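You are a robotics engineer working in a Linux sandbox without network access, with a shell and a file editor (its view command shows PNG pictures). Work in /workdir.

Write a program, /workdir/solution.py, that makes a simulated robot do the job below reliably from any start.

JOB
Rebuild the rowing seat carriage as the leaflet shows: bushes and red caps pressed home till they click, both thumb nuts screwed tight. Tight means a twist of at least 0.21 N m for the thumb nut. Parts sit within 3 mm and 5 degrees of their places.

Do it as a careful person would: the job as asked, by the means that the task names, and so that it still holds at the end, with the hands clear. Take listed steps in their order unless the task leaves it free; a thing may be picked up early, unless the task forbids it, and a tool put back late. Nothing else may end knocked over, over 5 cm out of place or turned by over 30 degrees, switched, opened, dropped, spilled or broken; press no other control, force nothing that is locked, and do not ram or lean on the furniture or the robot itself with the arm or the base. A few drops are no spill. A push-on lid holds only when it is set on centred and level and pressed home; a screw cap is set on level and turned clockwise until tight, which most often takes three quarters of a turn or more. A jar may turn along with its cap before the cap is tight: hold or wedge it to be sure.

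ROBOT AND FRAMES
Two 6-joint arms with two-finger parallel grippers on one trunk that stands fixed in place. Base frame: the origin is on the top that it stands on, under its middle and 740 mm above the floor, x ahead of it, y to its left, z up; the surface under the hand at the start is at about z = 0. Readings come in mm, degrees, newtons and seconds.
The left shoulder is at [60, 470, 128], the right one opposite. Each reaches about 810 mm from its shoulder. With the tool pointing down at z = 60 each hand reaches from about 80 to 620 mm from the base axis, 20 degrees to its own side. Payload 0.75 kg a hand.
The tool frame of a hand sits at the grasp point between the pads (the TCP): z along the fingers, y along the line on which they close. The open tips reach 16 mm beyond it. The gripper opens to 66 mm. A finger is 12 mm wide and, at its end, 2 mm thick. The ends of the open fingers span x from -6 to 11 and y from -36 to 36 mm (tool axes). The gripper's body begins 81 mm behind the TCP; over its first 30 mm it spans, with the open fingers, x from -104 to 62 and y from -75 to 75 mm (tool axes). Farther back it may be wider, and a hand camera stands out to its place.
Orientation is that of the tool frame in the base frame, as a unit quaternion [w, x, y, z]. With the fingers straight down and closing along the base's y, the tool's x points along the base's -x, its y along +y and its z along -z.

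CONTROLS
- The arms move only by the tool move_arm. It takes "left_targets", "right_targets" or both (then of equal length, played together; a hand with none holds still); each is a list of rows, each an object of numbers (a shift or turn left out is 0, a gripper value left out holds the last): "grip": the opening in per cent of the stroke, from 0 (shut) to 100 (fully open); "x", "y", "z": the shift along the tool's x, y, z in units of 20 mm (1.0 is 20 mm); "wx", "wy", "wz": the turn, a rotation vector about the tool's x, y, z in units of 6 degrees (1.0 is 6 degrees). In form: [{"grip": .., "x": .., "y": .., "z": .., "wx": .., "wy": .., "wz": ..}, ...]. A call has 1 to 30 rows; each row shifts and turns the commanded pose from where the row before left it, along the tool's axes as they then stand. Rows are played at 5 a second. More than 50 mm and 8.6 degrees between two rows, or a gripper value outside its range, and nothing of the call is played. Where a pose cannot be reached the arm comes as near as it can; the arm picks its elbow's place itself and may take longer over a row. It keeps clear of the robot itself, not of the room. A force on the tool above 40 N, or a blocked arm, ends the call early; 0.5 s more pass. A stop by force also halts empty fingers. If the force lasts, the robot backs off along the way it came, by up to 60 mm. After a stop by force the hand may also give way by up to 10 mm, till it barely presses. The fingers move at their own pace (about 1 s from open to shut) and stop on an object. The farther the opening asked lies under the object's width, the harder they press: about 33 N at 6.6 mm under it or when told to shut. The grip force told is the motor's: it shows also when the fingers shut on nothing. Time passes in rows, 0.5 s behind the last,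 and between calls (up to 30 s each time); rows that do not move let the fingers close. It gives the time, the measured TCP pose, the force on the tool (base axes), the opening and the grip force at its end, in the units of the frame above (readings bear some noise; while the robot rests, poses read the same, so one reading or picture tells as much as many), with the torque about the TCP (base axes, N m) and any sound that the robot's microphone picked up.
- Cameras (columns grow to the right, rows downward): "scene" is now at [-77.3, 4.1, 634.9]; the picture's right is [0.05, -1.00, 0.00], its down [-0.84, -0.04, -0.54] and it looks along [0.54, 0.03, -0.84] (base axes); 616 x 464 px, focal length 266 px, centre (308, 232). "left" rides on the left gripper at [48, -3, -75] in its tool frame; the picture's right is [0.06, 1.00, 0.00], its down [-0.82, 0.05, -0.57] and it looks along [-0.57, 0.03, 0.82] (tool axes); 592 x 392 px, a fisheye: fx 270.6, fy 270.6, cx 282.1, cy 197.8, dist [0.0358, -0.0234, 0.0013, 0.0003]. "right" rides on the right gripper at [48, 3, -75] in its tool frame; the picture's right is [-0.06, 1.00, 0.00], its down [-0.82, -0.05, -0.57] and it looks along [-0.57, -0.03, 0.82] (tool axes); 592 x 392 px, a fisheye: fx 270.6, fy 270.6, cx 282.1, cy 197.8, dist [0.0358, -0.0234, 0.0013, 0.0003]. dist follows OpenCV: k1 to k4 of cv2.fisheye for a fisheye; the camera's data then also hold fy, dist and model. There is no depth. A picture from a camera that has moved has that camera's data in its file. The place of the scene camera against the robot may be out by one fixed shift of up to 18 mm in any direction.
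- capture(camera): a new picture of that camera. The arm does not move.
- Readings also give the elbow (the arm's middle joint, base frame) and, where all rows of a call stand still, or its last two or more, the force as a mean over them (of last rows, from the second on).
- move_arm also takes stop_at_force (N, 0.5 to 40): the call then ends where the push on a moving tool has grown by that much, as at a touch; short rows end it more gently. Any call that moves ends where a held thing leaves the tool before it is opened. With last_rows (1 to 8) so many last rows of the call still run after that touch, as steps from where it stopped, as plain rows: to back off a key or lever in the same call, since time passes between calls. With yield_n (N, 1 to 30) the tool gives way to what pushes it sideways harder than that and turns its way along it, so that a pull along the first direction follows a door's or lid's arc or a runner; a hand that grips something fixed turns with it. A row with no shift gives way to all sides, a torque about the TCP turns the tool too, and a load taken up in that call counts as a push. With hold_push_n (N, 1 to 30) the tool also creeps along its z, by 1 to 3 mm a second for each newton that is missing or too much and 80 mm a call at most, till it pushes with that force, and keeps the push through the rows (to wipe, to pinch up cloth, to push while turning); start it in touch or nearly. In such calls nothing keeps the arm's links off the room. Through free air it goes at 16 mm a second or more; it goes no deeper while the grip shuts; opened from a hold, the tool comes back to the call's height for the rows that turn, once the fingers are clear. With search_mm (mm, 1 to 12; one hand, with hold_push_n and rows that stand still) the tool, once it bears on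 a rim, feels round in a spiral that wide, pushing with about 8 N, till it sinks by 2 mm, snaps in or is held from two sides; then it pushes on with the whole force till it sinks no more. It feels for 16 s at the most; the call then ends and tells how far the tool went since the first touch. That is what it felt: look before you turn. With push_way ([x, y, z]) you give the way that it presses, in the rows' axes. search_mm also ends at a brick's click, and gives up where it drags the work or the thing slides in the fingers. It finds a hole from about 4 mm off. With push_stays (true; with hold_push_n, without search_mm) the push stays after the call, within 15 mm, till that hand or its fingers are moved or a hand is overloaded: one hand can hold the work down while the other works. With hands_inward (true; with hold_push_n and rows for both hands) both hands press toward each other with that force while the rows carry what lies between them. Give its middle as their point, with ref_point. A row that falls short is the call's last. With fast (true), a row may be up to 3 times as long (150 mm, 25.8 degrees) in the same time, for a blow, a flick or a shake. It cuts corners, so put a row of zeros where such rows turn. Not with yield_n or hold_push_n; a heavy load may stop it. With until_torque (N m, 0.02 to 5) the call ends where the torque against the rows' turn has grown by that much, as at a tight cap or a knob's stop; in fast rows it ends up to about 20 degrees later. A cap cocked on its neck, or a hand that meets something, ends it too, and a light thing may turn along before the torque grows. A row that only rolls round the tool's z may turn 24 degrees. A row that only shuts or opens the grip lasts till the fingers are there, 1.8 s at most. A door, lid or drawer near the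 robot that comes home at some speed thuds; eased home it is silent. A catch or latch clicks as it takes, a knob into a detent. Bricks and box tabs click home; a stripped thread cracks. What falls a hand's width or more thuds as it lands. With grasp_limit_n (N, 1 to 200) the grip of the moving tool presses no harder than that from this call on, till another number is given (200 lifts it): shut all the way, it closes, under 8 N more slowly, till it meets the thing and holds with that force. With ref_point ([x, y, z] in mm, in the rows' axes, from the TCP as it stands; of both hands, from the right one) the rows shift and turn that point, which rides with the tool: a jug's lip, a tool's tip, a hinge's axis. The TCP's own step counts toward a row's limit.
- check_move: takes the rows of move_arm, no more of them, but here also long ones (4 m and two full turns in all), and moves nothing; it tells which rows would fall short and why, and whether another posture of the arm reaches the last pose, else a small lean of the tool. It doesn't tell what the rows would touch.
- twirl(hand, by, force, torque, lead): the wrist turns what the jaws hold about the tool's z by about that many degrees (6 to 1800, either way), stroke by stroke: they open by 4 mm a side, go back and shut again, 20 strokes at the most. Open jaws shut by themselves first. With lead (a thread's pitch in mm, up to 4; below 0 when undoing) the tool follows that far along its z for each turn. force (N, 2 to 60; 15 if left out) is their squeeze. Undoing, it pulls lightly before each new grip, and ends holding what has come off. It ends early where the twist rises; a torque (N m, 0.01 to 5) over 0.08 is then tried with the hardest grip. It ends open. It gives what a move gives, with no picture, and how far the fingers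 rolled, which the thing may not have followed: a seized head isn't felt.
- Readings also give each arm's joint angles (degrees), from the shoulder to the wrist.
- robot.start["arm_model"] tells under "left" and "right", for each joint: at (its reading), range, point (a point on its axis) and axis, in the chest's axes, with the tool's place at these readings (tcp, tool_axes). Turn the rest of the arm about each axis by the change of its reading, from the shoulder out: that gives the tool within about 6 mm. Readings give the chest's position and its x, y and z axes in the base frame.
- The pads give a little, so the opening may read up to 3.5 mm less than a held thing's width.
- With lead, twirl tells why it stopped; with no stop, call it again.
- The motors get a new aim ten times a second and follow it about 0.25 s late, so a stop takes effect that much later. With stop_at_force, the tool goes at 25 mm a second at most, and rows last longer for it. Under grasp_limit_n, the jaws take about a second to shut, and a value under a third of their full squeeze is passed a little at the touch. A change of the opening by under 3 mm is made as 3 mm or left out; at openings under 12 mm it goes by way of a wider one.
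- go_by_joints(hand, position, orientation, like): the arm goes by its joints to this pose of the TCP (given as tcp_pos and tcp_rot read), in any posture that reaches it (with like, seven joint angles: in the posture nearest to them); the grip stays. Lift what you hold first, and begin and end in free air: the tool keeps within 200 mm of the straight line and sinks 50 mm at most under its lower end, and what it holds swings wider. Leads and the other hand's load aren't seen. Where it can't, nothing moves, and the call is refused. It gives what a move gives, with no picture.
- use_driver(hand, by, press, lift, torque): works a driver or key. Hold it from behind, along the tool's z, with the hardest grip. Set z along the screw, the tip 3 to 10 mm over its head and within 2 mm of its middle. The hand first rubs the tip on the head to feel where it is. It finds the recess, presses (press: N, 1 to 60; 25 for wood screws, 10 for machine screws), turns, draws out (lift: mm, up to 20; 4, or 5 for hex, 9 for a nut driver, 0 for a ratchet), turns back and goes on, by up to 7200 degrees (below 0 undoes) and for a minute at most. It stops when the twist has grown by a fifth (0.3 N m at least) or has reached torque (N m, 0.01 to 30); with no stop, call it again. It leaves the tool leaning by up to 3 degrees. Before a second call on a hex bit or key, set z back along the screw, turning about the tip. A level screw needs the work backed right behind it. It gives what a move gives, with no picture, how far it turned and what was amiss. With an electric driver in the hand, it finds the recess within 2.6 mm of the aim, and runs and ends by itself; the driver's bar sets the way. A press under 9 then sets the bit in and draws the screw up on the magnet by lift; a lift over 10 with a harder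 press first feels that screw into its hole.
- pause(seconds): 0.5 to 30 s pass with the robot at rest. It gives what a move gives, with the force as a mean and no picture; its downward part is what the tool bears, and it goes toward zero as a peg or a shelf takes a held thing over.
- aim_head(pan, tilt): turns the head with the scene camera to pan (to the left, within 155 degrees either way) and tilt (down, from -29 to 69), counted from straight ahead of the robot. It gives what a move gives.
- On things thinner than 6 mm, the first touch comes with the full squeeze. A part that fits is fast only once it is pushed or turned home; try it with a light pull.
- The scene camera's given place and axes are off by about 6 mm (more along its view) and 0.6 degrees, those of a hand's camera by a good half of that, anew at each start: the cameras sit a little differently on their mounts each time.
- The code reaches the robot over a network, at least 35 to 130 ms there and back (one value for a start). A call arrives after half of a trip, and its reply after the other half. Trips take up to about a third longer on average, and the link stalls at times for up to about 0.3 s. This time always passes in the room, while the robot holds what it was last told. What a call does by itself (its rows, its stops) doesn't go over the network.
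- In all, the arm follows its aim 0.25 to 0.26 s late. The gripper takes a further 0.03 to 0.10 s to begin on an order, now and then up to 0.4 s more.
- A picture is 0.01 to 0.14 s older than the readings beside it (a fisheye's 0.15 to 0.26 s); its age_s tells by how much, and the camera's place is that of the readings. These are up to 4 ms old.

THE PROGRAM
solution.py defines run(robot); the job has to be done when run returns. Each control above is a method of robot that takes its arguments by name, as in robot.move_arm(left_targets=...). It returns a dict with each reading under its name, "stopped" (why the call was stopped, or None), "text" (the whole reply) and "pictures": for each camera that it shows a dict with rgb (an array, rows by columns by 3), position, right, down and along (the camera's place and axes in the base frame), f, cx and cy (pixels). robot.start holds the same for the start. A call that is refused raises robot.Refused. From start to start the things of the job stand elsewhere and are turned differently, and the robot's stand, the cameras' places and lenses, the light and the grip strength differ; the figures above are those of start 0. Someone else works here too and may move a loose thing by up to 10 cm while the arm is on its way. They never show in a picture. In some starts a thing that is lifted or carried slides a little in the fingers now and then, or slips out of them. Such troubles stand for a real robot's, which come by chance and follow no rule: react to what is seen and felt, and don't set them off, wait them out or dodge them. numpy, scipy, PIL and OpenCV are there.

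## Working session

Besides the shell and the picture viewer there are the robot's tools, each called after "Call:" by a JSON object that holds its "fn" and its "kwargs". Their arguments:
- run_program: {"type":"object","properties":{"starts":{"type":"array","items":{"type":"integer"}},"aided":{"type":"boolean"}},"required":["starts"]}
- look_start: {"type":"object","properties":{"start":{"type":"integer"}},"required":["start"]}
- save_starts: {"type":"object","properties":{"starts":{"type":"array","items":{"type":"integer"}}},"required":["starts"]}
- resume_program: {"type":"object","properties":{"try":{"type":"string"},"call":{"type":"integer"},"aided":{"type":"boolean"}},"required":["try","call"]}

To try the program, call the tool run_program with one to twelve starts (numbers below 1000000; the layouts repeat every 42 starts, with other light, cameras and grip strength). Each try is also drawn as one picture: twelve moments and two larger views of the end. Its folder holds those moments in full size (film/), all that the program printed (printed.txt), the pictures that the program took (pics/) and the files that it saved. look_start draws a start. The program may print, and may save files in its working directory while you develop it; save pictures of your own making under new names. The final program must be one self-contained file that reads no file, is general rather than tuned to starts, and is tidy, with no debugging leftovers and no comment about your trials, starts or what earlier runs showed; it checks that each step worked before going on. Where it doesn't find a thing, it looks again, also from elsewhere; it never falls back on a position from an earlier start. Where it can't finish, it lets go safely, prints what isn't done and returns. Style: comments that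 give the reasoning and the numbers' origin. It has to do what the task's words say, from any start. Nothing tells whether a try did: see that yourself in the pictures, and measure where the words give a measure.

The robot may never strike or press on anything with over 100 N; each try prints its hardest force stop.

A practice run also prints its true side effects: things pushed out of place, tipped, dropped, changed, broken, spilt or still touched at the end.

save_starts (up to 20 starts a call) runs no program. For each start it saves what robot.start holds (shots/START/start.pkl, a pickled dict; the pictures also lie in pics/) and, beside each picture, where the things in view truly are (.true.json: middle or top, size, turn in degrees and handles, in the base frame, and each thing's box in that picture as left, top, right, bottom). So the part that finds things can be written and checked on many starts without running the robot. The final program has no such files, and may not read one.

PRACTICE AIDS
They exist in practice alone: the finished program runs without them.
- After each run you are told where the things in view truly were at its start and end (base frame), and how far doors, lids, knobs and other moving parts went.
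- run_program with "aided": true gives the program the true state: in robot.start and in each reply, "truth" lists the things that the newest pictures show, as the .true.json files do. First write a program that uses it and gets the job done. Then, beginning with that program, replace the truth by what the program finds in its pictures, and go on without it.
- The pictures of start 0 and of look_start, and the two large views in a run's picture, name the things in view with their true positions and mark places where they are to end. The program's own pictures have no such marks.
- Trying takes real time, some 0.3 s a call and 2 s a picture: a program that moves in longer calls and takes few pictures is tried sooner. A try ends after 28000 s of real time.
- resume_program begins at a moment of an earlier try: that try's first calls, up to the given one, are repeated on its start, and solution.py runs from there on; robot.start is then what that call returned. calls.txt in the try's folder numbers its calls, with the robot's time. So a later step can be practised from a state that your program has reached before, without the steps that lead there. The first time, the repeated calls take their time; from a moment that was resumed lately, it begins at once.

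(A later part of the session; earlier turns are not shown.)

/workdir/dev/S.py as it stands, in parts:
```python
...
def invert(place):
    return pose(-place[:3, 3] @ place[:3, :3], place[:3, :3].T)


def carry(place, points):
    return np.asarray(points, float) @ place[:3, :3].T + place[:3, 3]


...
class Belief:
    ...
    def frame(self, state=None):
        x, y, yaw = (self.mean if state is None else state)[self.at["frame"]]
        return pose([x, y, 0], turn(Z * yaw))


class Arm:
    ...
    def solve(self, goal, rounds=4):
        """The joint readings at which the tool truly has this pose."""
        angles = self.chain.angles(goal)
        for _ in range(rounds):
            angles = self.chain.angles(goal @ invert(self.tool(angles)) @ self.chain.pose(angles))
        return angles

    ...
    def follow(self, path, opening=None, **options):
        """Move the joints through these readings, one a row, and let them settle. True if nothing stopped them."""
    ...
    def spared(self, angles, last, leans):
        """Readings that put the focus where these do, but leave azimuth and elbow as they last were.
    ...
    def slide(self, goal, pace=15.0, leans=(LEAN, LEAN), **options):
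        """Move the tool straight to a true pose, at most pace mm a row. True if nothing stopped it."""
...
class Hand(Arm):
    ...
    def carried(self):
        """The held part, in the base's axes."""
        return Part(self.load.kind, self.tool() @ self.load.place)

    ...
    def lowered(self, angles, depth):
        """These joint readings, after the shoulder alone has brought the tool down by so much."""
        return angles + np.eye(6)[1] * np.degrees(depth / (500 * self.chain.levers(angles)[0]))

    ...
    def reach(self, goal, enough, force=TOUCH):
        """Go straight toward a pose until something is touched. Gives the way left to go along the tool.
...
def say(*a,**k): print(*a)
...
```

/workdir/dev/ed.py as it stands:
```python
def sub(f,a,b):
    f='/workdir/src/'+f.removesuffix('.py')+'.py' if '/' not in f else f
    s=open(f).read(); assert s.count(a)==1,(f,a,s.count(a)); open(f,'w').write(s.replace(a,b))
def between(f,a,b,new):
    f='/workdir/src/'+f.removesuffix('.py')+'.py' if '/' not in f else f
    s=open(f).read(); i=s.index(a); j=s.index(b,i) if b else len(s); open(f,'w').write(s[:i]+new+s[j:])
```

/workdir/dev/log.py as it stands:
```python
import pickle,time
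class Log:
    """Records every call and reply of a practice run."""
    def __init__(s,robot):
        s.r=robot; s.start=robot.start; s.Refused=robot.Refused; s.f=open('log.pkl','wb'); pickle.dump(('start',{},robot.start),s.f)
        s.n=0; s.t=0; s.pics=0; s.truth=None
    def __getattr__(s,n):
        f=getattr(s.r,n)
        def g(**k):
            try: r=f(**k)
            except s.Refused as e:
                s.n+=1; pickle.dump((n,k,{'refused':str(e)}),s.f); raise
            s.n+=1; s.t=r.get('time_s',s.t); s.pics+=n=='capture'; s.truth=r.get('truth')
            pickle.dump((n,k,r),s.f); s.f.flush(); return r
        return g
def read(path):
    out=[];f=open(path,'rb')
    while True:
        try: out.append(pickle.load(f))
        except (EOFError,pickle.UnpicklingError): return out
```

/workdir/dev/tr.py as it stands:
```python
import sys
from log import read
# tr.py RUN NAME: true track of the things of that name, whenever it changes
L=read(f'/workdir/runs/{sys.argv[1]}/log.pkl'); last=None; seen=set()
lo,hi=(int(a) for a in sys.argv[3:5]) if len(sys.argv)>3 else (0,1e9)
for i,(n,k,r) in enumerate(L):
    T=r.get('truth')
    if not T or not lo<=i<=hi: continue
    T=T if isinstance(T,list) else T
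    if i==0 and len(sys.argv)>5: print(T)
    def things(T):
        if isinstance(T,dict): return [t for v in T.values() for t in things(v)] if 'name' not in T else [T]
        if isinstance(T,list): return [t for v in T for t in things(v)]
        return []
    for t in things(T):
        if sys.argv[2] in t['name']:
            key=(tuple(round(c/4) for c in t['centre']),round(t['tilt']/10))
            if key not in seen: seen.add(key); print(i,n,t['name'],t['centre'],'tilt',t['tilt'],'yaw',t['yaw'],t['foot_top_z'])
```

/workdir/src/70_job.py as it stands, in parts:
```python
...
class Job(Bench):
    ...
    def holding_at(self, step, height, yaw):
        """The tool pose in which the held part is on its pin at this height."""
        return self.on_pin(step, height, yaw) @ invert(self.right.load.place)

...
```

```bash
cd /workdir/dev; cat t55.py; for a in "27 403 408" "38 413 418" "44 386 391" "41 403 410" "33 404 409"; do set -- $a; echo == $1; python3 t55.py 025_start$1 $2 $3 | cut -c1-330; done
```

```text
from replay import *
run,lo,hi=sys.argv[1],int(sys.argv[2]),int(sys.argv[3])
L=read(f'/workdir/runs/{run}/log.pkl')
for i in range(lo,hi+1):
    n,k,r=L[i]; h='left' if 'left_targets' in k or k.get('hand')=='left' or k.get('camera')=='left' else 'right'
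    rows=k.get(h+'_targets',[])
    print(i,n,{a:b for a,b in k.items() if 'targets' not in a and a not in('like','orientation')},len(rows),np.array([[w.get(a,0)*s for a,s in zip(('x','y','z','wx','wy','wz'),(20,20,20,6,6,6))] for w in rows[:2]]).round(1).tolist())
    if h+'_tcp_pos' in r: print('    ',r[h+'_tcp_pos'],r[h+'_joint angles'],r[h+'_force'],r[h+'_width'],(r['stopped'] or '')[:200],[l[:250] for l in r['text'].splitlines() if 'reach' in l or 'heard' in l])
== 27
403 move_arm {} 3 [[-0.4, 1.5, -0.0, -0.4, -0.1, -0.0], [-0.0, 0.4, -0.0, -0.1, -0.0, -0.0]]
     [332.1, -8.2, 131.8] [60.1, 37.6, 0.0, 52.0, -1.7, 88.8, -151.4] [1.8, 4.1, 0.1] 28.5  []
404 move_arm {'stop_at_force': 5} 5 [[-1.0, -0.8, 15.1, -0.6, -1.5, -0.0], [-0.2, -0.2, 3.0, -0.1, -0.3, -0.0]]
     [330.2, -7.7, 126.1] [60.2, 38.2, 0.0, 52.0, -1.5, 88.9, -151.4] [-1.2, -2.1, -3.7] 28.5 stopped in row 4 (right hand): the force on the tool changed by as much as was asked; the commanded pose now lies on the row's line, as far along as the tool got []
405 move_arm {} 3 [[-0.1, -0.0, 1.8, -0.1, -0.2, -0.0], [1.8, 1.7, -0.0, -0.5, 0.5, 0.2]]
     [330.9, -7.4, 127.9] [60.3, 39.0, 0.0, 50.3, -1.6, 90.4, -151.2] [-1.6, -2.0, 0.1] 28.5  []
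406 move_arm {'until_torque': 0.38} 27 [[-1.0, 1.3, -12.4, 0.5, 1.0, 7.7], [-0.5, 0.6, -0.0, -0.2, -0.1, 7.7]]
     [327.0, -9.4, 131.0] [60.4, 38.6, 0.0, 50.4, -1.2, 91.4, 48.6] [2.6, 3.5, 0.3] 28.5  []
407 capture {'camera': 'right'} 0 []
408 move_arm {} 18 [[0.0, 0.0, 0.0, 0.0, 0.0, -11.4], [0.0, 0.0, 0.0, 0.0, 0.0, -11.4]]
     [326.3, -9.5, 131.6] [60.3, 38.5, 0.0, 50.4, -0.9, 91.5, -155.7] [0.1, 1.2, -0.8] 28.5  []
== 38
413 move_arm {} 3 [[2.6, -1.5, -0.0, 0.4, 0.7, -0.0], [0.9, -0.6, -0.0, 0.2, 0.3, 0.1]]
     [280.6, -12.8, 141.9] [63.5, 30.9, 0.0, 61.6, 1.8, 86.6, -147.7] [1.5, 3.3, 0.2] 28.5  []
414 move_arm {'stop_at_force': 5} 5 [[0.2, 0.7, 21.4, -1.3, -2.0, 0.1], [0.3, -0.0, 4.1, -0.2, -0.3, 0.0]]
     [280.5, -12.4, 133.0] [63.5, 31.9, 0.0, 61.6, 1.9, 86.6, -147.7] [-1.5, -3.9, -1.7] 28.5 stopped in row 3 (right hand): the force on the tool changed by as much as was asked; the commanded pose now lies on the row's line, as far along as the tool got []
415 move_arm {} 3 [[0.1, 0.3, 9.4, -0.6, -0.9, 0.0], [-2.3, 1.7, -0.0, -0.5, -0.7, -0.0]]
     [280.2, -13.0, 132.4] [63.6, 32.8, 0.0, 60.3, 1.8, 88.3, -147.7] [-1.0, -1.6, 3.4] 28.5  []
416 move_arm {'until_torque': 0.38} 28 [[2.7, -0.2, -10.6, 1.0, 1.1, 4.0], [2.9, -0.6, -10.6, 1.0, 1.1, 4.0]]
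     [280.4, -10.6, 140.2] [63.3, 32.8, 0.0, 58.8, 2.6, 89.3, 52.0] [-0.4, -1.7, -1.1] 28.5  []
417 capture {'camera': 'right'} 0 []
418 move_arm {} 18 [[0.0, 0.0, 0.0, 0.0, 0.0, -11.4], [0.0, 0.0, 0.0, 0.0, 0.0, -11.4]]
     [281.7, -10.6, 141.1] [63.3, 32.7, 0.0, 58.7, 2.4, 89.1, -151.6] [1.2, 3.5, 1.0] 28.5  []
== 44
386 move_arm {} 3 [[2.0, -1.1, -0.0, 0.3, 0.6, -0.0], [0.4, -0.1, -0.0, 0.0, 0.1, -0.0]]
     [285.3, -13.6, 136.8] [63.6, 31.6, 0.0, 61.3, 0.3, 86.7, -145.7] [2.3, 3.2, 0.0] 28.6  []
387 move_arm {'stop_at_force': 5} 5 [[-1.4, -0.3, 18.7, -1.1, -2.1, 0.0], [-0.0, -0.1, 3.8, -0.2, -0.4, 0.0]]
     [282.1, -14.3, 128.2] [63.8, 32.7, 0.0, 61.2, 0.6, 87.3, -145.7] [-1.4, -4.0, -4.2] 28.6 stopped in row 4 (right hand): the force on the tool changed by as much as was asked; the commanded pose now lies on the row's line, as far along as the tool got []
388 move_arm {} 3 [[0.1, 0.0, 6.1, -0.4, -0.6, 0.0], [1.2, 2.2, -0.0, -0.6, 0.4, 0.8]]
     [282.0, -14.3, 128.4] [63.8, 33.5, 0.0, 59.8, 0.5, 88.9, -145.5] [-1.7, -2.4, 1.3] 28.6  []
389 move_arm {'until_torque': 0.38} 27 [[2.9, 2.8, -16.5, 1.2, 1.6, 8.1], [0.0, 0.0, 0.0, 0.0, 0.0, 7.7]]
     [283.1, -14.8, 133.0] [63.6, 33.5, 0.0, 59.0, 0.7, 89.8, 54.3] [0.3, 1.4, -1.1] 28.6  []
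390 capture {'camera': 'right'} 0 []
391 move_arm {} 18 [[0.0, 0.0, 0.0, 0.0, 0.0, -11.4], [0.0, 0.0, 0.0, 0.0, 0.0, -11.4]]
     [284.1, -14.5, 132.2] [63.6, 33.4, 0.0, 59.3, 0.6, 89.3, -149.8] [-0.4, 0.3, -1.8] 28.3  []
== 41
403 move_arm {} 3 [[1.2, 1.7, -0.0, -0.5, 0.3, 0.1], [0.2, 0.1, -0.0, -0.0, 0.1, -0.0]]
     [328.9, -7.1, 133.5] [60.4, 37.6, 0.0, 51.6, -1.5, 89.3, -150.6] [2.7, 3.8, 0.8] 28.8  []
404 move_arm {'stop_at_force': 5} 5 [[-1.6, -1.7, 16.4, -0.4, -1.8, -0.0], [0.1, -0.3, 3.0, -0.1, -0.2, 0.1]]
     [328.5, -7.7, 127.6] [60.4, 38.3, 0.0, 51.6, -1.5, 89.5, -150.6] [-1.5, -3.0, -6.1] 28.8 stopped in row 3 (right hand): the force on the tool changed by as much as was asked; the commanded pose now lies on the row's line, as far along as the tool got []
405 move_arm {} 3 [[-0.2, -0.0, 5.6, -0.3, -0.5, -0.0], [-0.5, 1.2, -0.0, -0.3, -0.1, -0.2]]
     [328.5, -7.8, 127.7] [60.4, 39.0, 0.0, 50.3, -1.5, 90.9, -150.3] [-1.6, -2.0, 0.1] 28.8  []
406 move_arm {'until_torque': 0.38} 27 [[1.0, -0.2, -13.1, 0.8, 1.3, 7.7], [0.0, 0.0, 0.0, 0.0, 0.0, 7.7]]
     [327.5, -7.9, 131.1] [60.4, 38.9, 0.0, 49.8, -1.4, 91.5, 49.1] [1.8, 3.0, -1.0] 28.8  []
407 capture {'camera': 'right'} 0 []
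408 move_arm {} 1 [[0, 0, 0, 0, 0, 0]]
     [327.5, -7.9, 131.3] [60.4, 38.9, 0.0, 49.8, -1.3, 91.6, 49.4] [1.9, 2.3, -1.4] 41.6  []
409 move_arm {} 8 [[0.0, 0.0, 0.0, 0.0, 0.0, -22.5], [0.0, 0.0, 0.0, 0.0, 0.0, -22.5]]
     [326.9, -8.5, 133.7] [60.4, 38.9, 0.0, 49.4, -1.3, 92.2, -130.1] [-0.4, -1.1, -1.1] 41.6  []
410 go_by_joints {'hand': 'right', 'position': [327.46058202135737, -8.15881062853865, 147.6562395376764]} 0 []
     [326.8, -9.2, 132.1] [60.4, 38.9, 0.0, 49.7, -1.4, 92.0, -130.2] [-0.7, 0.4, -0.4] 41.6  []
== 33
404 move_arm {} 3 [[0.3, 0.6, -13.9, 0.9, 1.3, 0.0], [0.1, 0.2, -1.1, 0.0, 0.1, 0.1]]
     [230.9, -12.0, 136.8] [69.9, 26.5, 0.0, 69.8, -1.0, 82.6, -142.0] [1.6, 3.7, 0.3] 28.5  []
405 move_arm {'stop_at_force': 5} 5 [[-1.0, 0.2, 14.4, -1.1, -1.5, -0.0], [0.3, -0.2, 4.2, -0.3, -0.3, -0.0]]
     [230.5, -11.0, 127.9] [70.0, 27.5, 0.0, 69.9, -1.0, 82.3, -141.5] [0.4, 0.4, 1.9] 28.5 stopped in row 5 (right hand): the force on the tool changed by as much as was asked; the commanded pose now lies on the row's line, as far along as the tool got []
406 move_arm {} 3 [[-0.0, -0.0, 0.5, -0.0, -0.0, -0.0], [0.5, -2.2, -0.0, 0.6, 0.2, -0.5]]
     [230.5, -10.9, 127.9] [70.0, 27.5, 0.0, 69.9, -1.0, 82.3, -141.6] [-1.4, -2.8, 3.5] 28.5  []
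407 move_arm {'until_torque': 0.38} 27 [[-0.0, 0.2, -0.0, -0.1, -0.0, 8.1], [-0.3, 0.5, -0.0, -0.2, -0.1, 7.7]]
     [229.8, -11.4, 127.2] [69.7, 27.6, 0.0, 69.9, 0.0, 82.5, 57.7] [0.9, 0.7, 1.1] 28.5  []
408 capture {'camera': 'right'} 0 []
409 move_arm {} 1 [[0, 0, 0, 0, 0, 0]]
     [228.2, -11.0, 127.2] [69.7, 27.6, 0.0, 69.9, 0.4, 82.6, 58.0] [0.7, -0.7, 0.3] 41.5  []
```

```bash
cd /workdir; cat src/40_things*; for d in runs/025_start*; do grep -h -B4 " thread [0-9]" $d/notes.txt | grep "reach\|thread" | cut -c1-170; done | head -50
```

```text
# ------------------------------------------------------------------ shapes
# Each has a hull of points, and tells the signed distance of points given in its own axes.

class Box:
    def __init__(self, low, high):
        self.low, self.high = np.array(low, float), np.array(high, float)
        self.hull = np.array(list(product(*zip(self.low, self.high))))

    def distance(self, points):
        beyond = np.maximum(self.low - points, points - self.high)
        return length(np.maximum(beyond, 0)) + np.minimum(beyond.max(-1), 0)


class Post:
    def __init__(self, radius, height):
        self.radius, self.height = radius, height
        self.hull = np.vstack([radius * spokes(10) + z * Z for z in (0, height)])

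    def distance(self, points):
        beyond = np.stack([length(points[..., :2]) - self.radius, abs(points[..., 2] - self.height / 2) - self.height / 2], -1)
        return length(np.maximum(beyond, 0)) + np.minimum(beyond.max(-1), 0)


# ------------------------------------------------------------------ the frame
# Sizes were measured in close pictures. The frame's axes: origin on the table under
# its middle, x toward the side of the thick axles, y along its length.

DECK = 28.0                                     # top of the frame's plate
DECK_HALF = np.array([59.6, 95.6])              # where grey meets the tray's wood
TRAY_HALF = np.array([73.0, 109.0])
# A part whose underside is below "smooth" is 13 mm past its pin's last shoulder, and can no longer cock on it.
Pin = namedtuple("Pin", "x y radius top smooth")
AXLES = [Pin(13.5, side * 70.0, 6.0, 101.5, 74.0) for side in (1, -1)]
THIN_PINS = [Pin(-36.5, side * 36.0, 4.0, 104.5, 86.0) for side in (1, -1)]
ALL_PINS = Pin(0.0, 0.0, 0.0, 104.5, 98.0)      # the side plate goes over all four at once


def rectangle(half, height):
    corners = np.array([[1, 1], [-1, 1], [-1, -1], [1, -1], [1, 1]]) * half
    return joined([straight([*a, height], [*b, height], [*unit(a + b), 0]) for a, b in zip(corners, corners[1:])])


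DECK_EDGES = rectangle(DECK_HALF, DECK)

# The part of the table that the arms can reach, as a grid of 4 mm cells.
CELL = 4.0
CORNER = np.array([-120.0, -640.0])
GROUND = np.stack(np.meshgrid(*map(np.arange, CORNER, [760, 640], [CELL] * 2), [0.0], indexing="ij"), -1)[:, :, 0]
FROM_SHOULDER = np.hypot(GROUND[..., 0] - 60, abs(GROUND[..., 1]) - 470)
UNDER_ARMS = (FROM_SHOULDER < 112) | ((GROUND[..., 0] < 30) & (abs(GROUND[..., 1]) > 390))    # their feet and clamps
IN_REACH = (FROM_SHOULDER < 730) & (abs(GROUND[..., 1]) < 560) & ~UNDER_ARMS


def cells_of(points):
    cells = np.clip(((points[..., :2] - CORNER) / CELL).round().astype(int), 0, np.array(GROUND.shape[:2]) - 1)
    return cells[..., 0], cells[..., 1]


def greyness(view):
    return ramp(-view.tones[..., :2].sum(-1), 0.12, 0.3)


def brownness(view):
    return ramp(view.tones[..., 0], 0.04, 0.14) * ramp(view.tones[..., 1], -0.1, 0)


def best_rectangle(layers, yaws):
    """Place and yaw of the best match of (map, half size, rim only, weight) layers on the grid."""
    offsets = np.stack(np.mgrid[-35:36, -35:36], -1) * CELL
    best = -np.inf, None, None
    for yaw in yaws:
        local, score = abs(offsets @ turn(Z * yaw)[:2, :2]), 0
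        for image, half, rim, weight in layers:
            inside = (half - local).min(-1)
            kernel = ((inside > 0) & (inside < (rim or np.inf))).astype(np.float32)
            score = score + weight * cv2.filter2D(image, -1, kernel / kernel.sum(), borderType=cv2.BORDER_CONSTANT)
        cell = np.unravel_index(score.argmax(), score.shape)
        if score[cell] > best[0]:
            best = score[cell], GROUND[cell][:2], yaw
    return best


def spot_frame(view):
    """Rough place and yaw of the frame: a grey plate in a brown rim. None if there is none."""
    pixels = view.project(GROUND + Z * DECK)
    grey, brown = sample(greyness(view), pixels), sample(brownness(view), pixels)
    score, place, yaw = best_rectangle([(grey, DECK_HALF, 0, 1), (brown - grey, TRAY_HALF, 13, 1)], range(-90, 90, 6))
    return np.r_[place, yaw] if score > 1.0 else None
[404 p100 t701]    reach [ 1.3 -0.3 -4.8] [-0.1  0.2 -0.2] [-1.2, -2.1, -3.7] stopp
[406 p100 t709]    thread 101.76 199.96 None [ 12.5  69.6 106.4]
[423 p106 t740]    reach [-0.6 -0.8 -4.1] [0.3 0.9 0.2] [2.7, 2.9, 5.6] stopp
[425 p106 t747]    thread 101.09 199.28 stopped in row 27 (right hand): the force on the tool passed its limit at 40 N (the readings are from after the stop); the command
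[490 p111 t856]    reach [ 0.7 -0.9 -3.6] [-0.  -0.2 -0.1] [0.2, -0.2, 2.3] stopp
[492 p111 t863]    thread 100.60 199.54 None [ 12.7 -70.9 100. ]
[405 p97 t665]    reach [ 1.3 -0.4 -5. ] [-0.4  0.5  0.4] [0.4, 0.4, 1.9] stopp
[407 p97 t672]    thread 102.02 199.33 None [ 14.7  71.1 101.4]
[462 p103 t760]    reach [-1.2 -0.5 -3.8] [-0.4  0.  -0.1] [0.6, 0.3, -1.4] stopp
[464 p103 t767]    thread 100.78 194.36 None [ 14.7 -71.2  99.6]
[414 p102 t689]    reach [ 0.7  0.5 -5.4] [ 0.9 -0.3  0.1] [-1.5, -3.9, -1.7] stopp
[416 p102 t696]    thread 102.42 199.88 None [ 14.8  71.7 109.2]
[434 p108 t727]    reach [ 1.7  0.2 -2.8] [-0.1  0.4 -0.1] [-1.3, -1.1, 0.6] stopp
[436 p108 t734]    thread 99.83 199.25 None [13.2 69.4 99.7]
[467 p117 t786]    reach [ 1.   0.2 -3.8] [-0.1  0.6 -0.1] [0.1, 1.0, 1.2] stopp
[469 p117 t793]    thread 100.83 199.75 None [ 12.7  68.2 100.3]
[533 p123 t894]    reach [-0.7 -0.7 -3.1] [-0.5  0.4 -0.1] [0.5, -0.7, -0.2] stopp
[535 p123 t901]    thread 100.11 184.98 None [ 13.5 -72.   99.5]
[404 p99 t696]    reach [ 0.2  0.9 -4.4] [ 0.3 -0.1 -0.2] [-1.5, -3.0, -6.1] stopp
[406 p99 t703]    thread 101.36 199.72 None [ 12.6  68.8 104.5]
[439 p110 t763]    reach [ 0.8  2.  -2.9] [ 0.6 -0.1 -0.2] [0.3, 1.3, 2.3] stopp
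[441 p110 t771]    thread 99.89 199.58 None [15.2 67.  99.6]
[339 p85 t537]    reach [-0.2  0.4 -5.1] [-0.3  0.2 -0. ] [0.7, 1.0, -1.3] stopp
[341 p85 t544]    thread 102.07 200.15 None [ 13.   68.8 101.1]
[406 p91 t644]    reach [ 1.2  0.9 -3. ] [ 0.1 -0.4  0.2] [0.1, -0.2, 2.2] stopp
[408 p91 t651]    thread 99.96 191.59 None [ 12.1 -73.5  99.3]
[387 p95 t650]    reach [ 2.8  0.8 -3.9] [ 0.7 -0.4 -0.3] [-1.4, -4.0, -4.2] stopp
[389 p95 t657]    thread 100.88 200.08 None [ 13.2  68.9 106.2]
[405 p101 t686]    reach [ 2.3 -0.6 -3.4] [-0.3 -0.3 -0.2] [-0.9, -0.8, -0.4] stopp
[407 p101 t693]    thread 100.43 199.75 None [12.8 69.3 99.7]
[468 p107 t788]    reach [ 0.5 -0.8 -4.3] [-0.8 -0.5  0.2] [-0.1, -0.1, -2.8] stopp
[470 p107 t795]    thread 101.34 184.90 None [ 12.4 -70.8 100.9]
[417 p100 t696]    reach [ 2.   1.4 -5.6] [ 0.7 -0.1 -0. ] [-2.2, -3.5, -0.7] stopp
[419 p100 t704]    thread 102.63 199.50 None [  9.7  70.2 102.7]
[495 p106 t815]    reach [ 0.6 -0.9 -3.9] [-0.9  0.  -0.2] [-1.0, 0.1, -3.8] stopp
[497 p106 t822]    thread 100.92 185.96 None [ 12.5 -72.5 100.4]
[429 p106 t734]    reach [ 0.9 -1.4 -5.4] [-1.2 -0.4  0.1] [0.8, 1.9, 1.9] stopp
[431 p106 t742]    thread 102.42 200.08 None [ 14.3  72.  101.2]
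[523 p116 t886]    reach [-0.6  0.5 -3.6] [-0.2  0.   0.1] [0.6, 0.7, -3.3] stopp
[525 p116 t893]    thread 100.58 186.99 None [ 13.4 -72.1 100.2]
```

```bash
cd /workdir/dev; python3 - <<'E'
from ed import sub
sub('70_job','''        hand.reach(self.holding_at(step, step.seat + step.proud - 4, yaw), 7, force=5)
        # The shoulder leans on the nut and the wrist alone turns it: a large joint that reverses would lift it off.
        touch, path = hand.carried.place[2, 3], [hand.lowered(hand.angles, 4)]
        by = min(200, 150 - hand.angles[5])
        for turned in np.linspace(0, by, int(abs(by) / 8) + 2):
            angles = hand.spared(hand.solve(self.holding_at(step, touch - 4, yaw - turned)), path[0], np.array([6, 6]))
            path.append(np.r_[path[0][:3], angles[3:]])
        hand.follow(path[:2])
        hand.follow(path[2:], until_torque=self.TWIST)
        self.turned += hand.angles[5] - path[0][5]
''','''        # The soft arm presses with 1.5 N for each mm that its aim lies too deep; a stop by force would undo that push.
        hand.slide(self.holding_at(step, step.pin.top - 6, yaw), pace=3)
        touch, start, path = hand.carried.place[2, 3], hand.angles, []
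        say("   set on", touch, hand.reading["right_force"], hand.reading["stopped"], carry(invert(self.belief.frame()), hand.carried.place[:3, 3]))  #DEV
        # The wrist alone turns it: a large joint that reversed would lift it off.
        for turned in np.linspace(0, min(200, 150 - start[5]), 26):
            angles = hand.spared(hand.solve(self.holding_at(step, touch, yaw - turned)), start, np.array([6, 6]))
            path.append(np.r_[start[:3], angles[3:]])
        hand.follow(path, until_torque=self.TWIST)
        hand.bias[:] = 0
        self.turned += hand.angles[5] - start[5]
''')
E
cd ..; grep -n "" runs/025_start48/notes.txt | sed -n '/STEP 14/,$p' | cut -c1-200 | head -70; cd dev; python3 tr.py 025_start48 cap 560 700
```

```text
459:[582 p123 t984] STEP 14 push cap
460:[584 p124 t988] loose
461:[585 p125 t988] loose
462:[587 p126 t993]    sees
463:[589 p127 t999]    sees
464:[591 p128 t1003]    sees push cap [ 426.2 -166.5    8. ] 0 0.86;
465:[591 p128 t1003] candidate push cap 1.78 right [ 426.2 -166.5    8. ] [0. 0. 1.] 0.86 39.64 0
466:[593 p129 t1005]    sees push cap [ 426.2 -165.5    8. ] 0 0.99;
467:[593 p129 t1005] candidate push cap -6.25 right [ 426.2 -165.5    8. ] [0. 0. 1.] 0.99 39.73 0
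468:[595 p130 t1007]    other 0.98 0.27 [ 0.  0. -1.]
469:[595 p130 t1007]    near 0.98 [-1.3  0.8  0.5  0.  -0.   0. ]
470:[596 p130 t1010]    settle [ 1.4 -1.7 -1.1] [-0.7 -0.1 -0.2]
471:[597 p130 t1011]    settle [ 1.5 -1.6 -1.1] [-0.6 -0.3  0. ]
472:[598 p130 t1012]    settle [ 1.2 -1.2 -1.5] [-0.4 -0.1  0. ]
473:[599 p130 t1014]    reach [  0.1  -2.  -20.7] [-0.6  0.1 -0.1] [2.0, -0.4, 1.1] stopp
474:[599 p130 t1014] TROUBLE the fingers met something above the push cap
475:[604 p131 t1022] loose
476:[605 p132 t1022] loose
477:[606 p133 t1022] loose
478:[608 p134 t1027]    sees
479:[610 p135 t1033]    sees
480:[612 p136 t1036]    sees push cap [ 425.8 -167.2    8. ] 0 0.76;
481:[612 p136 t1036] candidate push cap 21.21 right [ 425.8 -167.2    8. ] [0. 0. 1.] 0.76 84.61 0
482:[614 p137 t1040]    sees push cap [ 424.8 -165.5    8. ] 180 0.99;
483:[614 p137 t1040] candidate push cap 25.93 right [ 424.8 -165.5    8. ] [ 0.  0. -1.] 0.99 -65.15 -40
484:[616 p138 t1046]    other 0.30 1.00 [ 0. -0.  1.]
485:[616 p138 t1046]    near 1.00 [  -1.    -0.3  -16.  -179.9    0.     0. ]
486:[618 p139 t1051]    near 1.00 [ 1.3  1.   0.5 -0.  -0.1 -0. ]
487:[619 p139 t1053]    settle [ 1.6  0.6 -1.7] [ 0.2 -0.2 -0. ]
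488:[620 p139 t1054]    settle [ 1.1  0.1 -1.7] [-0.   0.1 -0.3]
489:[621 p139 t1056]    reach [ -0.9  -1.1 -21. ] [-0.8  0.5 -0.4] [0.6, 0.5, 1.1] stopp
490:[621 p139 t1056] TROUBLE the fingers met something above the push cap
491:[626 p140 t1064] loose
492:[627 p141 t1064] loose
493:[628 p142 t1064] loose
494:[630 p143 t1070]    sees
495:[632 p144 t1075]    sees
496:[634 p145 t1079]    sees push cap [ 425.5 -168.     8. ] 0 0.85;
497:[634 p145 t1079] candidate push cap 39.38 right [ 425.5 -168.     8. ] [0. 0. 1.] 0.85 84.56 0
498:[636 p146 t1082]    sees push cap [ 424.8 -164.8    8. ] 180 1.00;
499:[636 p146 t1082] candidate push cap 51.93 right [ 424.8 -164.8    8. ] [ 0.  0. -1.] 1.00 -65.08 -40
500:[638 p147 t1088]    other 0.28 1.00 [ 0. -0.  1.]
501:[638 p147 t1088]    near 1.00 [  -1.    -1.6  -16.2 -180.     0.     0.1]
502:[640 p148 t1093]    near 0.98 [ 1.3  1.6  0.6  0.  -0.  -0. ]
503:[641 p148 t1096]    settle [ 1.8  0.3 -2. ] [ 0.1 -0.1 -0.1]
504:[642 p148 t1097]    settle [ 1.5  0.3 -2.1] [0.1 0.  0. ]
505:[643 p148 t1099]    reach [ -1.8  -2.1 -21.3] [-0.7  0.8 -0.2] [1.1, 0.6, 0.0] stopp
506:[643 p148 t1099] TROUBLE the fingers met something above the push cap
507:[648 p149 t1106] loose
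508:[649 p150 t1106] loose
509:[650 p151 t1106] loose
510:[652 p152 t1112]    sees
511:[654 p153 t1118]    sees
512:[656 p154 t1121]    sees push cap [ 424.  -168.8    8. ] 0 0.83;
513:[656 p154 t1121] candidate push cap 58.03 right [ 424.  -168.8    8. ] [0. 0. 1.] 0.83 -50.40 -12
514:[658 p155 t1126]    sees push cap [ 424.8 -166.5    8. ] 180 0.99;
515:[658 p155 t1126] candidate push cap 68.44 right [ 424.8 -166.5    8. ] [ 0.  0. -1.] 0.99 99.76 48
516:[660 p156 t1133]    other 0.53 0.86 [-0.  0.  1.]
517:[660 p156 t1133]    near 0.86 [ -3.2   5.  -17.7 179.9   0.    0. ]
518:[662 p157 t1137]    near 1.00 [ 0.1 -3.8  1.7  0.   0.   0. ]
519:[663 p157 t1139]    settle [1.4 1.2 1.3] [0.7 0.3 0.1]
520:[664 p157 t1140]    settle [0.2 0.2 2.4] [0.5 0.7 0.1]
521:[665 p157 t1142]    reach [-0.5 -0.6 -0.1] [ 0.5 -0.8 -0. ] [-0.4, 0.1, 1.2] 
522:[666 p157 t1143]    grip 17.20 29.80 [0.8, 0.3, 3.7]
523:[668 p158 t1144]    load push cap 1.00 [ 4.5 -0.1 19.2] [-12.8   0.  -55.8] 17.20
524:[668 p158 t1144] hand over 0.60 (array([ 460., -140.,    0.]), 90)
525:[670 p159 t1148]    load push cap 1.00 [ 4.4 -0.2 19.9] [-13.    0.1 -55.8] 17.20
526:[671 p159 t1150]    reach [-1.6 -0.8 -8.5] [ 0.2 -0.8 -0. ] [-0.6, -0.3, 1.2] stopp
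527:[673 p159 t1153] candidate push cap 0.13 right [ 461.7 -139.2    8. ] [0. 0. 1.] 1.00 54.46 0
528:[676 p160 t1156]    sees push cap [ 461.8 -139.2    8. ] 0 0.98;
560 move_arm push cap [238.0, -222.0, 8.0] tilt 0 yaw 76.0 [0.0, 16.0]
560 move_arm push cap [428.0, -167.0, 8.0] tilt 0 yaw 46.0 [0.0, 16.0]
573 move_arm push cap [238.0, -223.0, 34.0] tilt 1 yaw 76.0 [26.0, 42.0]
575 move_arm push cap [279.0, -42.0, 135.0] tilt 1 yaw 121.0 [127.0, 143.0]
577 move_arm push cap [281.0, -43.0, 117.0] tilt 2 yaw 121.0 [109.0, 125.0]
578 move_arm push cap [279.0, -44.0, 104.0] tilt 1 yaw 121.0 [96.0, 113.0]
667 move_arm push cap [426.0, -169.0, 35.0] tilt 1 yaw 46.0 [27.0, 44.0]
669 move_arm push cap [463.0, -145.0, 34.0] tilt 1 yaw -24.0 [25.0, 42.0]
671 move_arm push cap [464.0, -143.0, 8.0] tilt 0 yaw -24.0 [0.0, 16.0]
684 move_arm push cap [278.0, -117.0, 136.0] tilt 0 yaw -25.0 [128.0, 144.0]
686 move_arm push cap [281.0, -116.0, 119.0] tilt 1 yaw -25.0 [110.0, 127.0]
687 move_arm push cap [281.0, -118.0, 118.0] tilt 2 yaw -25.0 [110.0, 126.0]
689 move_arm push cap [281.0, -116.0, 117.0] tilt 2 yaw -24.0 [109.0, 126.0]
690 move_arm push cap [280.0, -116.0, 108.0] tilt 1 yaw -25.0 [100.0, 116.0]
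691 move_arm push cap [280.0, -115.0, 103.0] tilt 1 yaw -26.0 [95.0, 111.0]
```

```bash
cd /workdir; cat src/10_base*; cat dev/devhead.py; cat build.py; cat dev/t60.py
```

```text
"""Rebuild the rowing seat carriage as its leaflet shows."""
import re
from collections import namedtuple
from contextlib import suppress
from copy import copy
from functools import cache, cached_property
from itertools import combinations, product, repeat

import cv2
import numpy as np
from scipy.spatial.transform import Rotation

X, Y, Z = np.eye(3)


# ------------------------------------------------------------------ geometry
# Lengths are in mm and angles in degrees. A pose is a 4 x 4 matrix; a step is
# six numbers, a shift and a rotation vector, both in the parent's axes.

def turn(vector):
    return cv2.Rodrigues(np.radians(vector, dtype=float))[0]


def turn_of(axes):
    return np.degrees(cv2.Rodrigues(np.ascontiguousarray(axes))[0].ravel())


def pose(position=(0, 0, 0), axes=np.eye(3)):
    result = np.eye(4)
    result[:3, :3], result[:3, 3] = axes, position
    return result


def invert(place):
    return pose(-place[:3, 3] @ place[:3, :3], place[:3, :3].T)


def carry(place, points):
    return np.asarray(points, float) @ place[:3, :3].T + place[:3, 3]


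def nudge(place, step):
    return pose(place[:3, 3] + step[:3], turn(step[3:]) @ place[:3, :3])


def shifted(place, shift):
    return pose(place[:3, 3] + shift, place[:3, :3])


def step_to(goal, place):
    return np.r_[goal[:3, 3] - place[:3, 3], turn_of(goal[:3, :3] @ place[:3, :3].T)]


def length(vector):
    return np.linalg.norm(vector, axis=-1)


def unit(vector):
    return vector / (length(vector)[..., None] + 1e-12)


def heading(vector):
    return np.degrees(np.arctan2(vector[1], vector[0]))


def wrap(angle):
    return (angle + 180) % 360 - 180


def off_upright(axis):
    return np.degrees(np.arccos(np.clip(axis[2], -1, 1)))


def ramp(value, zero, one):
    return np.clip((value - zero) / (one - zero), 0, 1)


def spokes(count):
    """Level unit vectors, evenly spread round the circle."""
    angle = np.arange(count) * 2 * np.pi / count
    return np.c_[np.cos(angle), np.sin(angle), 0 * angle]


def slopes(place_of, state):
    """How the pose place_of(state) changes with each entry of the state."""
    here = place_of(state)
    return np.array([step_to(place_of(state + d), here) for d in 0.05 * np.eye(len(state))]).T / 0.05


class Trouble(Exception):
    """A step cannot be done as things stand."""
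import sys,pickle,traceback; sys.path.insert(0,'/workdir/dev')
from log import Log
np.set_printoptions(precision=1,suppress=True,linewidth=220)
_notes=open('notes.txt','w'); _log=[None]
def say(*a):
    L=_log[0]
    print(f"[{L.n} p{L.pics} t{L.t:.0f}]",*[f"{x:.2f}" if isinstance(x,(float,np.floating)) else x for x in a],file=_notes,flush=True)
def logged(robot):
    _log[0]=Log(robot); return _log[0]
_kept=open('kept.pkl','wb')
def keep(tag,view,**k):
    pickle.dump(dict(tag=tag,n=view.n,pose=view.pose,usable=np.packbits(view.usable>0),**k),_kept); _kept.flush()
_init=View.__init__
def _new(s,p): _init(s,p); s.n=_log[0].n
View.__init__=_new
def _plain(job):
    def parts(ps): return [(p.kind.name,p.place,p.score,p.close) for p in ps]
    r=job.room
    return dict(mean=job.belief.mean,cov=job.belief.cov,fitted=parts(r.fitted),loose=parts(r.loose),upset=[k.name for k in r.upset],heights=r.heights.astype(np.float16),top=r.top,
      hands=[dict({k:getattr(h,k) for k in('angles','command','sure','way','lag','lag_cov','bias')},reading={k:v for k,v in h.reading.items() if k not in('pictures','truth')}) for h in job.hands])
_cp=open('states.pkl','wb')
def checkpoint(job,done):
    pickle.dump((done,_log[0].n,_plain(job)),_cp); _cp.flush()
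_run=run
def run(robot):
    try: _run(robot)
    except Exception: say(traceback.format_exc()); print('CRASH')
import glob,sys
body=''.join(open(f).read() for f in sorted(glob.glob('/workdir/src/*.py')))
clean=''.join(l for l in body.splitlines(True) if '#DEV' not in l)
open('/workdir/dev/S.py','w').write(body+'\ndef say(*a,**k): print(*a)\ndef keep(*a,**k): pass\ndef checkpoint(*a): pass\ndef logged(r): return r\n')
if len(sys.argv)>1:
    open('/workdir/solution.py','w').write(clean if sys.argv[1]=='final' else body+'\n\n'+open('/workdir/dev/devhead.py').read()+(open(sys.argv[1]).read() if sys.argv[1]!='dev' else ''))
from replay import *
import S; S.say=lambda *a:print(*a)
R=Replay('020_start14',int(sys.argv[1]))
try: run(R)
except End: print('end',R.n)
```

```bash
cd /workdir; cat src/20_view*
```

```text
# ------------------------------------------------------------------ pictures

class View:
    """A picture, its lens, and the best known pose of the camera that took it."""

    def __init__(self, picture):
        self.rgb = picture["rgb"].astype(np.float32)
        axes = np.array([picture["right"], picture["down"], picture["along"]]).T
        self.pose = pose(picture["position"], Rotation.from_matrix(axes).as_matrix())
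        self.focal = np.array([picture["f"], picture.get("fy", picture["f"])])
        self.centre = np.array([picture["cx"], picture["cy"]]) - 0.5
        self.dist = picture.get("dist")
        # Where the room is seen. A fisheye's picture ends 305 px from its middle.
        height, width = self.rgb.shape[:2]
        self.usable = np.ones((height, width), np.float32)
        if self.dist is not None:
            rows, columns = np.mgrid[:height, :width]
            self.usable[np.hypot(columns - self.centre[0], rows - self.centre[1]) > 290] = 0

    def pixels(self, points):
        """Project points that are given in the camera's axes."""
        if self.dist is None:
            return points[..., :2] / np.maximum(points[..., 2:], 1) * self.focal + self.centre
        radius = length(points[..., :2]) + 1e-9
        angle = np.minimum(np.arctan2(radius, points[..., 2]), 1.6)
        return points[..., :2] * (angle * self._bend(angle) / radius)[..., None] * self.focal + self.centre

    def _bend(self, angle):
        square, (k1, k2, k3, k4) = angle * angle, self.dist
        return 1 + square * (k1 + square * (k2 + square * (k3 + square * k4)))

    def project(self, points):
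        return self.pixels(carry(invert(self.pose), points))

    def rays(self, pixels):
        flat = (np.asarray(pixels, float) - self.centre) / self.focal
        radius = length(flat)[..., None] + 1e-9
        angle = np.arctan(radius) if self.dist is None else radius
        for _ in range(0 if self.dist is None else 6):
            angle = radius / self._bend(angle)
        return np.concatenate([flat * np.sin(angle) / radius, np.cos(angle)], -1) @ self.pose[:3, :3].T

    def on_level(self, pixels, height):
        """Where the pixels' rays meet a level plane; far away if they never do."""
        rays, eye = self.rays(pixels), self.pose[:3, 3]
        return eye + rays * (max(eye[2] - height, 1) / np.maximum(-rays[..., 2:], 0.02))

    def cover(self, pixels, margin=3):
        """Mark the convex hull of these pixels as hidden."""
        hull = cv2.convexHull(np.clip(pixels, -3000, 3000).round().astype(np.int32))
        cv2.fillConvexPoly(self.usable, hull, 0)
        cv2.polylines(self.usable, [hull], True, 0, 2 * margin)

    def without(self, silhouettes):
        """A copy in which these hulls, too, are hidden."""
        view = copy(self)
        view.tones, view.table, view.usable = self.tones, self.table, self.usable.copy()
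        for pixels in silhouettes:
            view.cover(pixels, 2)
        return view

    @cached_property
    def tones(self):
        """Redness, yellowness and lightness, as log ratios to the table nearby.

        The table is the light wood that fills most of each picture. Measuring
        against it takes out the camera's colour cast and the patches of sun.
        """
        red, green, blue = cv2.split(np.log(cv2.GaussianBlur(self.rgb, (0, 0), 0.6) + 8))
        tones = np.dstack([red - green, green - blue, (red + green + blue) / 3])
        wood = (abs(tones[..., 0] - 0.12) < 0.17) & (abs(tones[..., 1] - 0.28) < 0.18) & (tones[..., 2] > 4.2)
        wood &= self.usable > 0
        usual = np.median(tones[wood], axis=0) if wood.sum() > 500 else np.array([0.12, 0.25, 5.0])
        table = (table_misfit(tones - usual) < 0.7) & (self.usable > 0)
        small = cv2.resize(np.dstack([(tones - usual) * table[..., None], table]).astype(np.float32),
                           None, fx=0.25, fy=0.25, interpolation=cv2.INTER_AREA)
        wide = cv2.GaussianBlur(small, (0, 0), 10)
        near = cv2.GaussianBlur(small, (0, 0), 2.5) + 0.1 * wide
        local = np.dstack([wide[..., :2] / (wide[..., 3:] + 0.02), near[..., 2] / (near[..., 3] + 0.002)])
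        return (tones - usual - cv2.resize(local, tones.shape[1::-1])).astype(np.float32)

    @cached_property
    def table(self):
        """From 0 to 1, how much each pixel looks like the bare table."""
        return ramp(table_misfit(self.tones), 1.2, 0.8) * self.usable


def table_misfit(tones):
    """Under 1 for the table's tones. Sunlight warms the wood as it lightens it, and shade cools it."""
    red, yellow, light = np.moveaxis(tones, -1, 0)
    sun = np.clip(light, -0.4, 0.6)
    red, yellow = (tone - np.clip(tone, np.minimum(0.1 * sun, 0), np.maximum(0.16 * sun, 0)) for tone in (red, yellow))
    return np.maximum.reduce([abs(red) / 0.08, abs(yellow) / 0.15, abs(red + yellow) / 0.16, abs(light) / 1.1])


def disc(radius):
    return cv2.getStructuringElement(cv2.MORPH_ELLIPSE, (2 * radius + 1,) * 2)


def sample(image, pixels):
    """Bilinear samples of an image; zero outside it."""
    flat = pixels.reshape(-1, 2).astype(np.float32)
    block = np.resize(flat, (len(flat) // 512 + 1, 512, 2))
    values = cv2.remap(image, block, None, cv2.INTER_LINEAR)
    return values.reshape((-1,) + image.shape[2:])[:len(flat)].reshape(pixels.shape[:-1] + image.shape[2:])


# ------------------------------------------------------------------ fitting edges

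Edges = namedtuple("Edges", "points along outward")
Fit = namedtuple("Fit", "state cov share count")


def straight(start, end, outward, spacing=4.0, trim=2.0):
    """Points on a straight edge, short of its corners."""
    start, end = np.array(start, float), np.array(end, float)
    span, along = length(end - start), unit(end - start)
    points = start + np.linspace(trim, span - trim, max(int(span / spacing), 3))[:, None] * along
    return Edges(points, np.tile(along, (len(points), 1)), np.tile(outward, (len(points), 1)).astype(float))


def joined(edges):
    return Edges(*map(np.concatenate, zip(*edges)))


def only(edges, which):
    return Edges(*(part[which] for part in edges))


def outline(view, place, edges):
    """Pixels and outward normals of edges whose owner has this pose in the camera."""
    pixels, ahead, outside = (view.pixels(carry(place, edges.points + 0.2 * way))
                              for way in (0, edges.along, edges.outward))
    normals = unit((ahead - pixels)[:, ::-1] * [1, -1])
    return pixels, normals * np.where(((outside - pixels) * normals).sum(1) < 0, -1, 1)[:, None]


def any_change(colours):
    """Strength of a colour step of either sign, along profiles sampled every half pixel."""
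    return length(colours[:, 3:] - colours[:, :-3]) / np.sqrt(3)


def to_lighter(colours):
    light = colours.mean(-1)
    return light[:, 3:] - light[:, :-3]


def to_wood(colours):
    """A step from grey metal to wood: red less blue, scaled so that the metal reads zero."""
    inside = colours[:, :3].mean(1) + 1
    warmth = colours[..., 0] - colours[..., 2] * np.median(inside[:, 0] / inside[:, 2])
    return warmth[:, 3:] - warmth[:, :-3]


def find_edges(view, pixels, normals, span, strength_of):
    """Offset of the clearest step within span pixels along each normal, if seen, and if clear."""
    offsets = np.arange(-span - 1.25, span + 1.3, 0.5)
    probes = pixels[:, None] + offsets[:, None] * normals[:, None]
    seen = sample(view.usable, probes).min(1) > 0.9
    if not seen.any():
        return np.zeros(len(pixels)), seen, seen
    strength = np.zeros((len(pixels), len(offsets) - 3))
    strength[seen] = strength_of(sample(view.rgb, probes[seen]))
    middles = offsets[3:] - 0.75
    before, here, after = strength[:, :-2], strength[:, 1:-1], strength[:, 2:]
    peaks = np.where((here >= before) & (here >= after), here, 0)
    best = np.arange(len(pixels)), (peaks * np.exp(-0.5 * (middles[1:-1] / span) ** 2)).argmax(1)
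    bend = np.minimum(before[best] - 2 * here[best] + after[best], -1e-6)
    # The grain of the pictures makes steps of up to about 5 grey levels.
    return (middles[best[1] + 1] + 0.25 * np.clip((before[best] - after[best]) / bend, -1, 1),
            seen, peaks[best] > 6)


def fit_edges(view, edges_of, place_of, mean, cov, spans, strength_of=any_change, state=None):
    """Kalman update of a state from the edges of a thing whose pose in the camera is place_of(state).

    The edges are sought within ever smaller spans. share is the part of the
    count of points in view that end up within 0.8 px of a clear edge.
    """
    state = mean if state is None else state
    for span in spans:
        place = place_of(state)
        edges = edges_of(place)
        pixels, normals = outline(view, place, edges)
        offsets, seen, clear = find_edges(view, pixels, normals, span, strength_of)
        if clear.sum() < 6:
            return Fit(mean, cov, 0.0, int(seen.sum()))
        moves = np.array([((view.pixels(carry(nudge(place, d), edges.points)) - pixels) * normals).sum(1) / 0.05
                          for d in 0.05 * np.eye(6)] + [np.ones(len(pixels))]).T
        # The seventh unknown: blur and shading make a whole outline look up to 0.25 px larger or smaller.
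        chain = np.vstack([slopes(place_of, state), 0 * state])
        spread, back = chain @ cov @ chain.T + np.diag([0] * 6 + [0.25 ** 2]), chain @ (mean - state)
        misses = offsets
        for _ in range(5):
            # Neighbouring points err alike, so all together count as 16 readings good to 0.25 px.
            weights = clear / (1 + (misses / (0.3 * span)) ** 2) ** 2 * min(16 / clear.sum(), 0.3) / 0.25 ** 2
            information = moves.T @ (moves * weights[:, None])
            blend = np.linalg.inv(np.eye(7) + information @ spread)
            pull = blend @ moves.T @ (weights * (offsets - moves @ back))
            misses = offsets - moves @ (back + spread @ pull)
        gain = cov @ chain.T
        state = mean + gain @ pull
    cov = cov - gain @ blend @ information @ gain.T
    return Fit(state, (cov + cov.T) / 2, (clear & (abs(misses) < 0.8)).sum() / seen.sum(), int(seen.sum()))


def search_edges(view, edges, place_of, mean, cov, inside, reaches=(7, 5, 3, 2)):
    """A start for fit_edges: the likely state in which the image 'inside' falls most across the edges."""
    random = np.random.default_rng(0)
    place, chain = place_of(mean), slopes(place_of, mean)
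    spread = chain @ cov @ chain.T + 1e-6 * np.eye(6)
    edges = only(edges, np.s_[::max(len(edges.points) // 60, 1)])
    best, scatter = np.zeros(6), 1.5 * spread
    for reach in reaches:
        normals = outline(view, nudge(place, best), edges)[1]
        steps = np.vstack([best, random.multivariate_normal(best, scatter, 2500)])
        axes = Rotation.from_rotvec(steps[:, 3:], degrees=True).as_matrix() @ place[:3, :3]
        pixels = view.pixels(edges.points @ axes.transpose(0, 2, 1) + place[:3, 3] + steps[:, None, :3])
        soft = cv2.GaussianBlur(inside, (0, 0), 0.35 * reach)
        inner, outer = pixels - reach * normals, pixels + reach * normals
        score = ((sample(soft, inner) - sample(soft, outer))
                 * sample(view.usable, inner) * sample(view.usable, outer)).mean(1)
        good = steps[np.argsort(-score)[:15]]
        best, scatter = good[0], (good - good[0]).T @ (good - good[0]) / len(good) + 0.002 * spread
    return mean + cov @ chain.T @ np.linalg.solve(spread, best)
```

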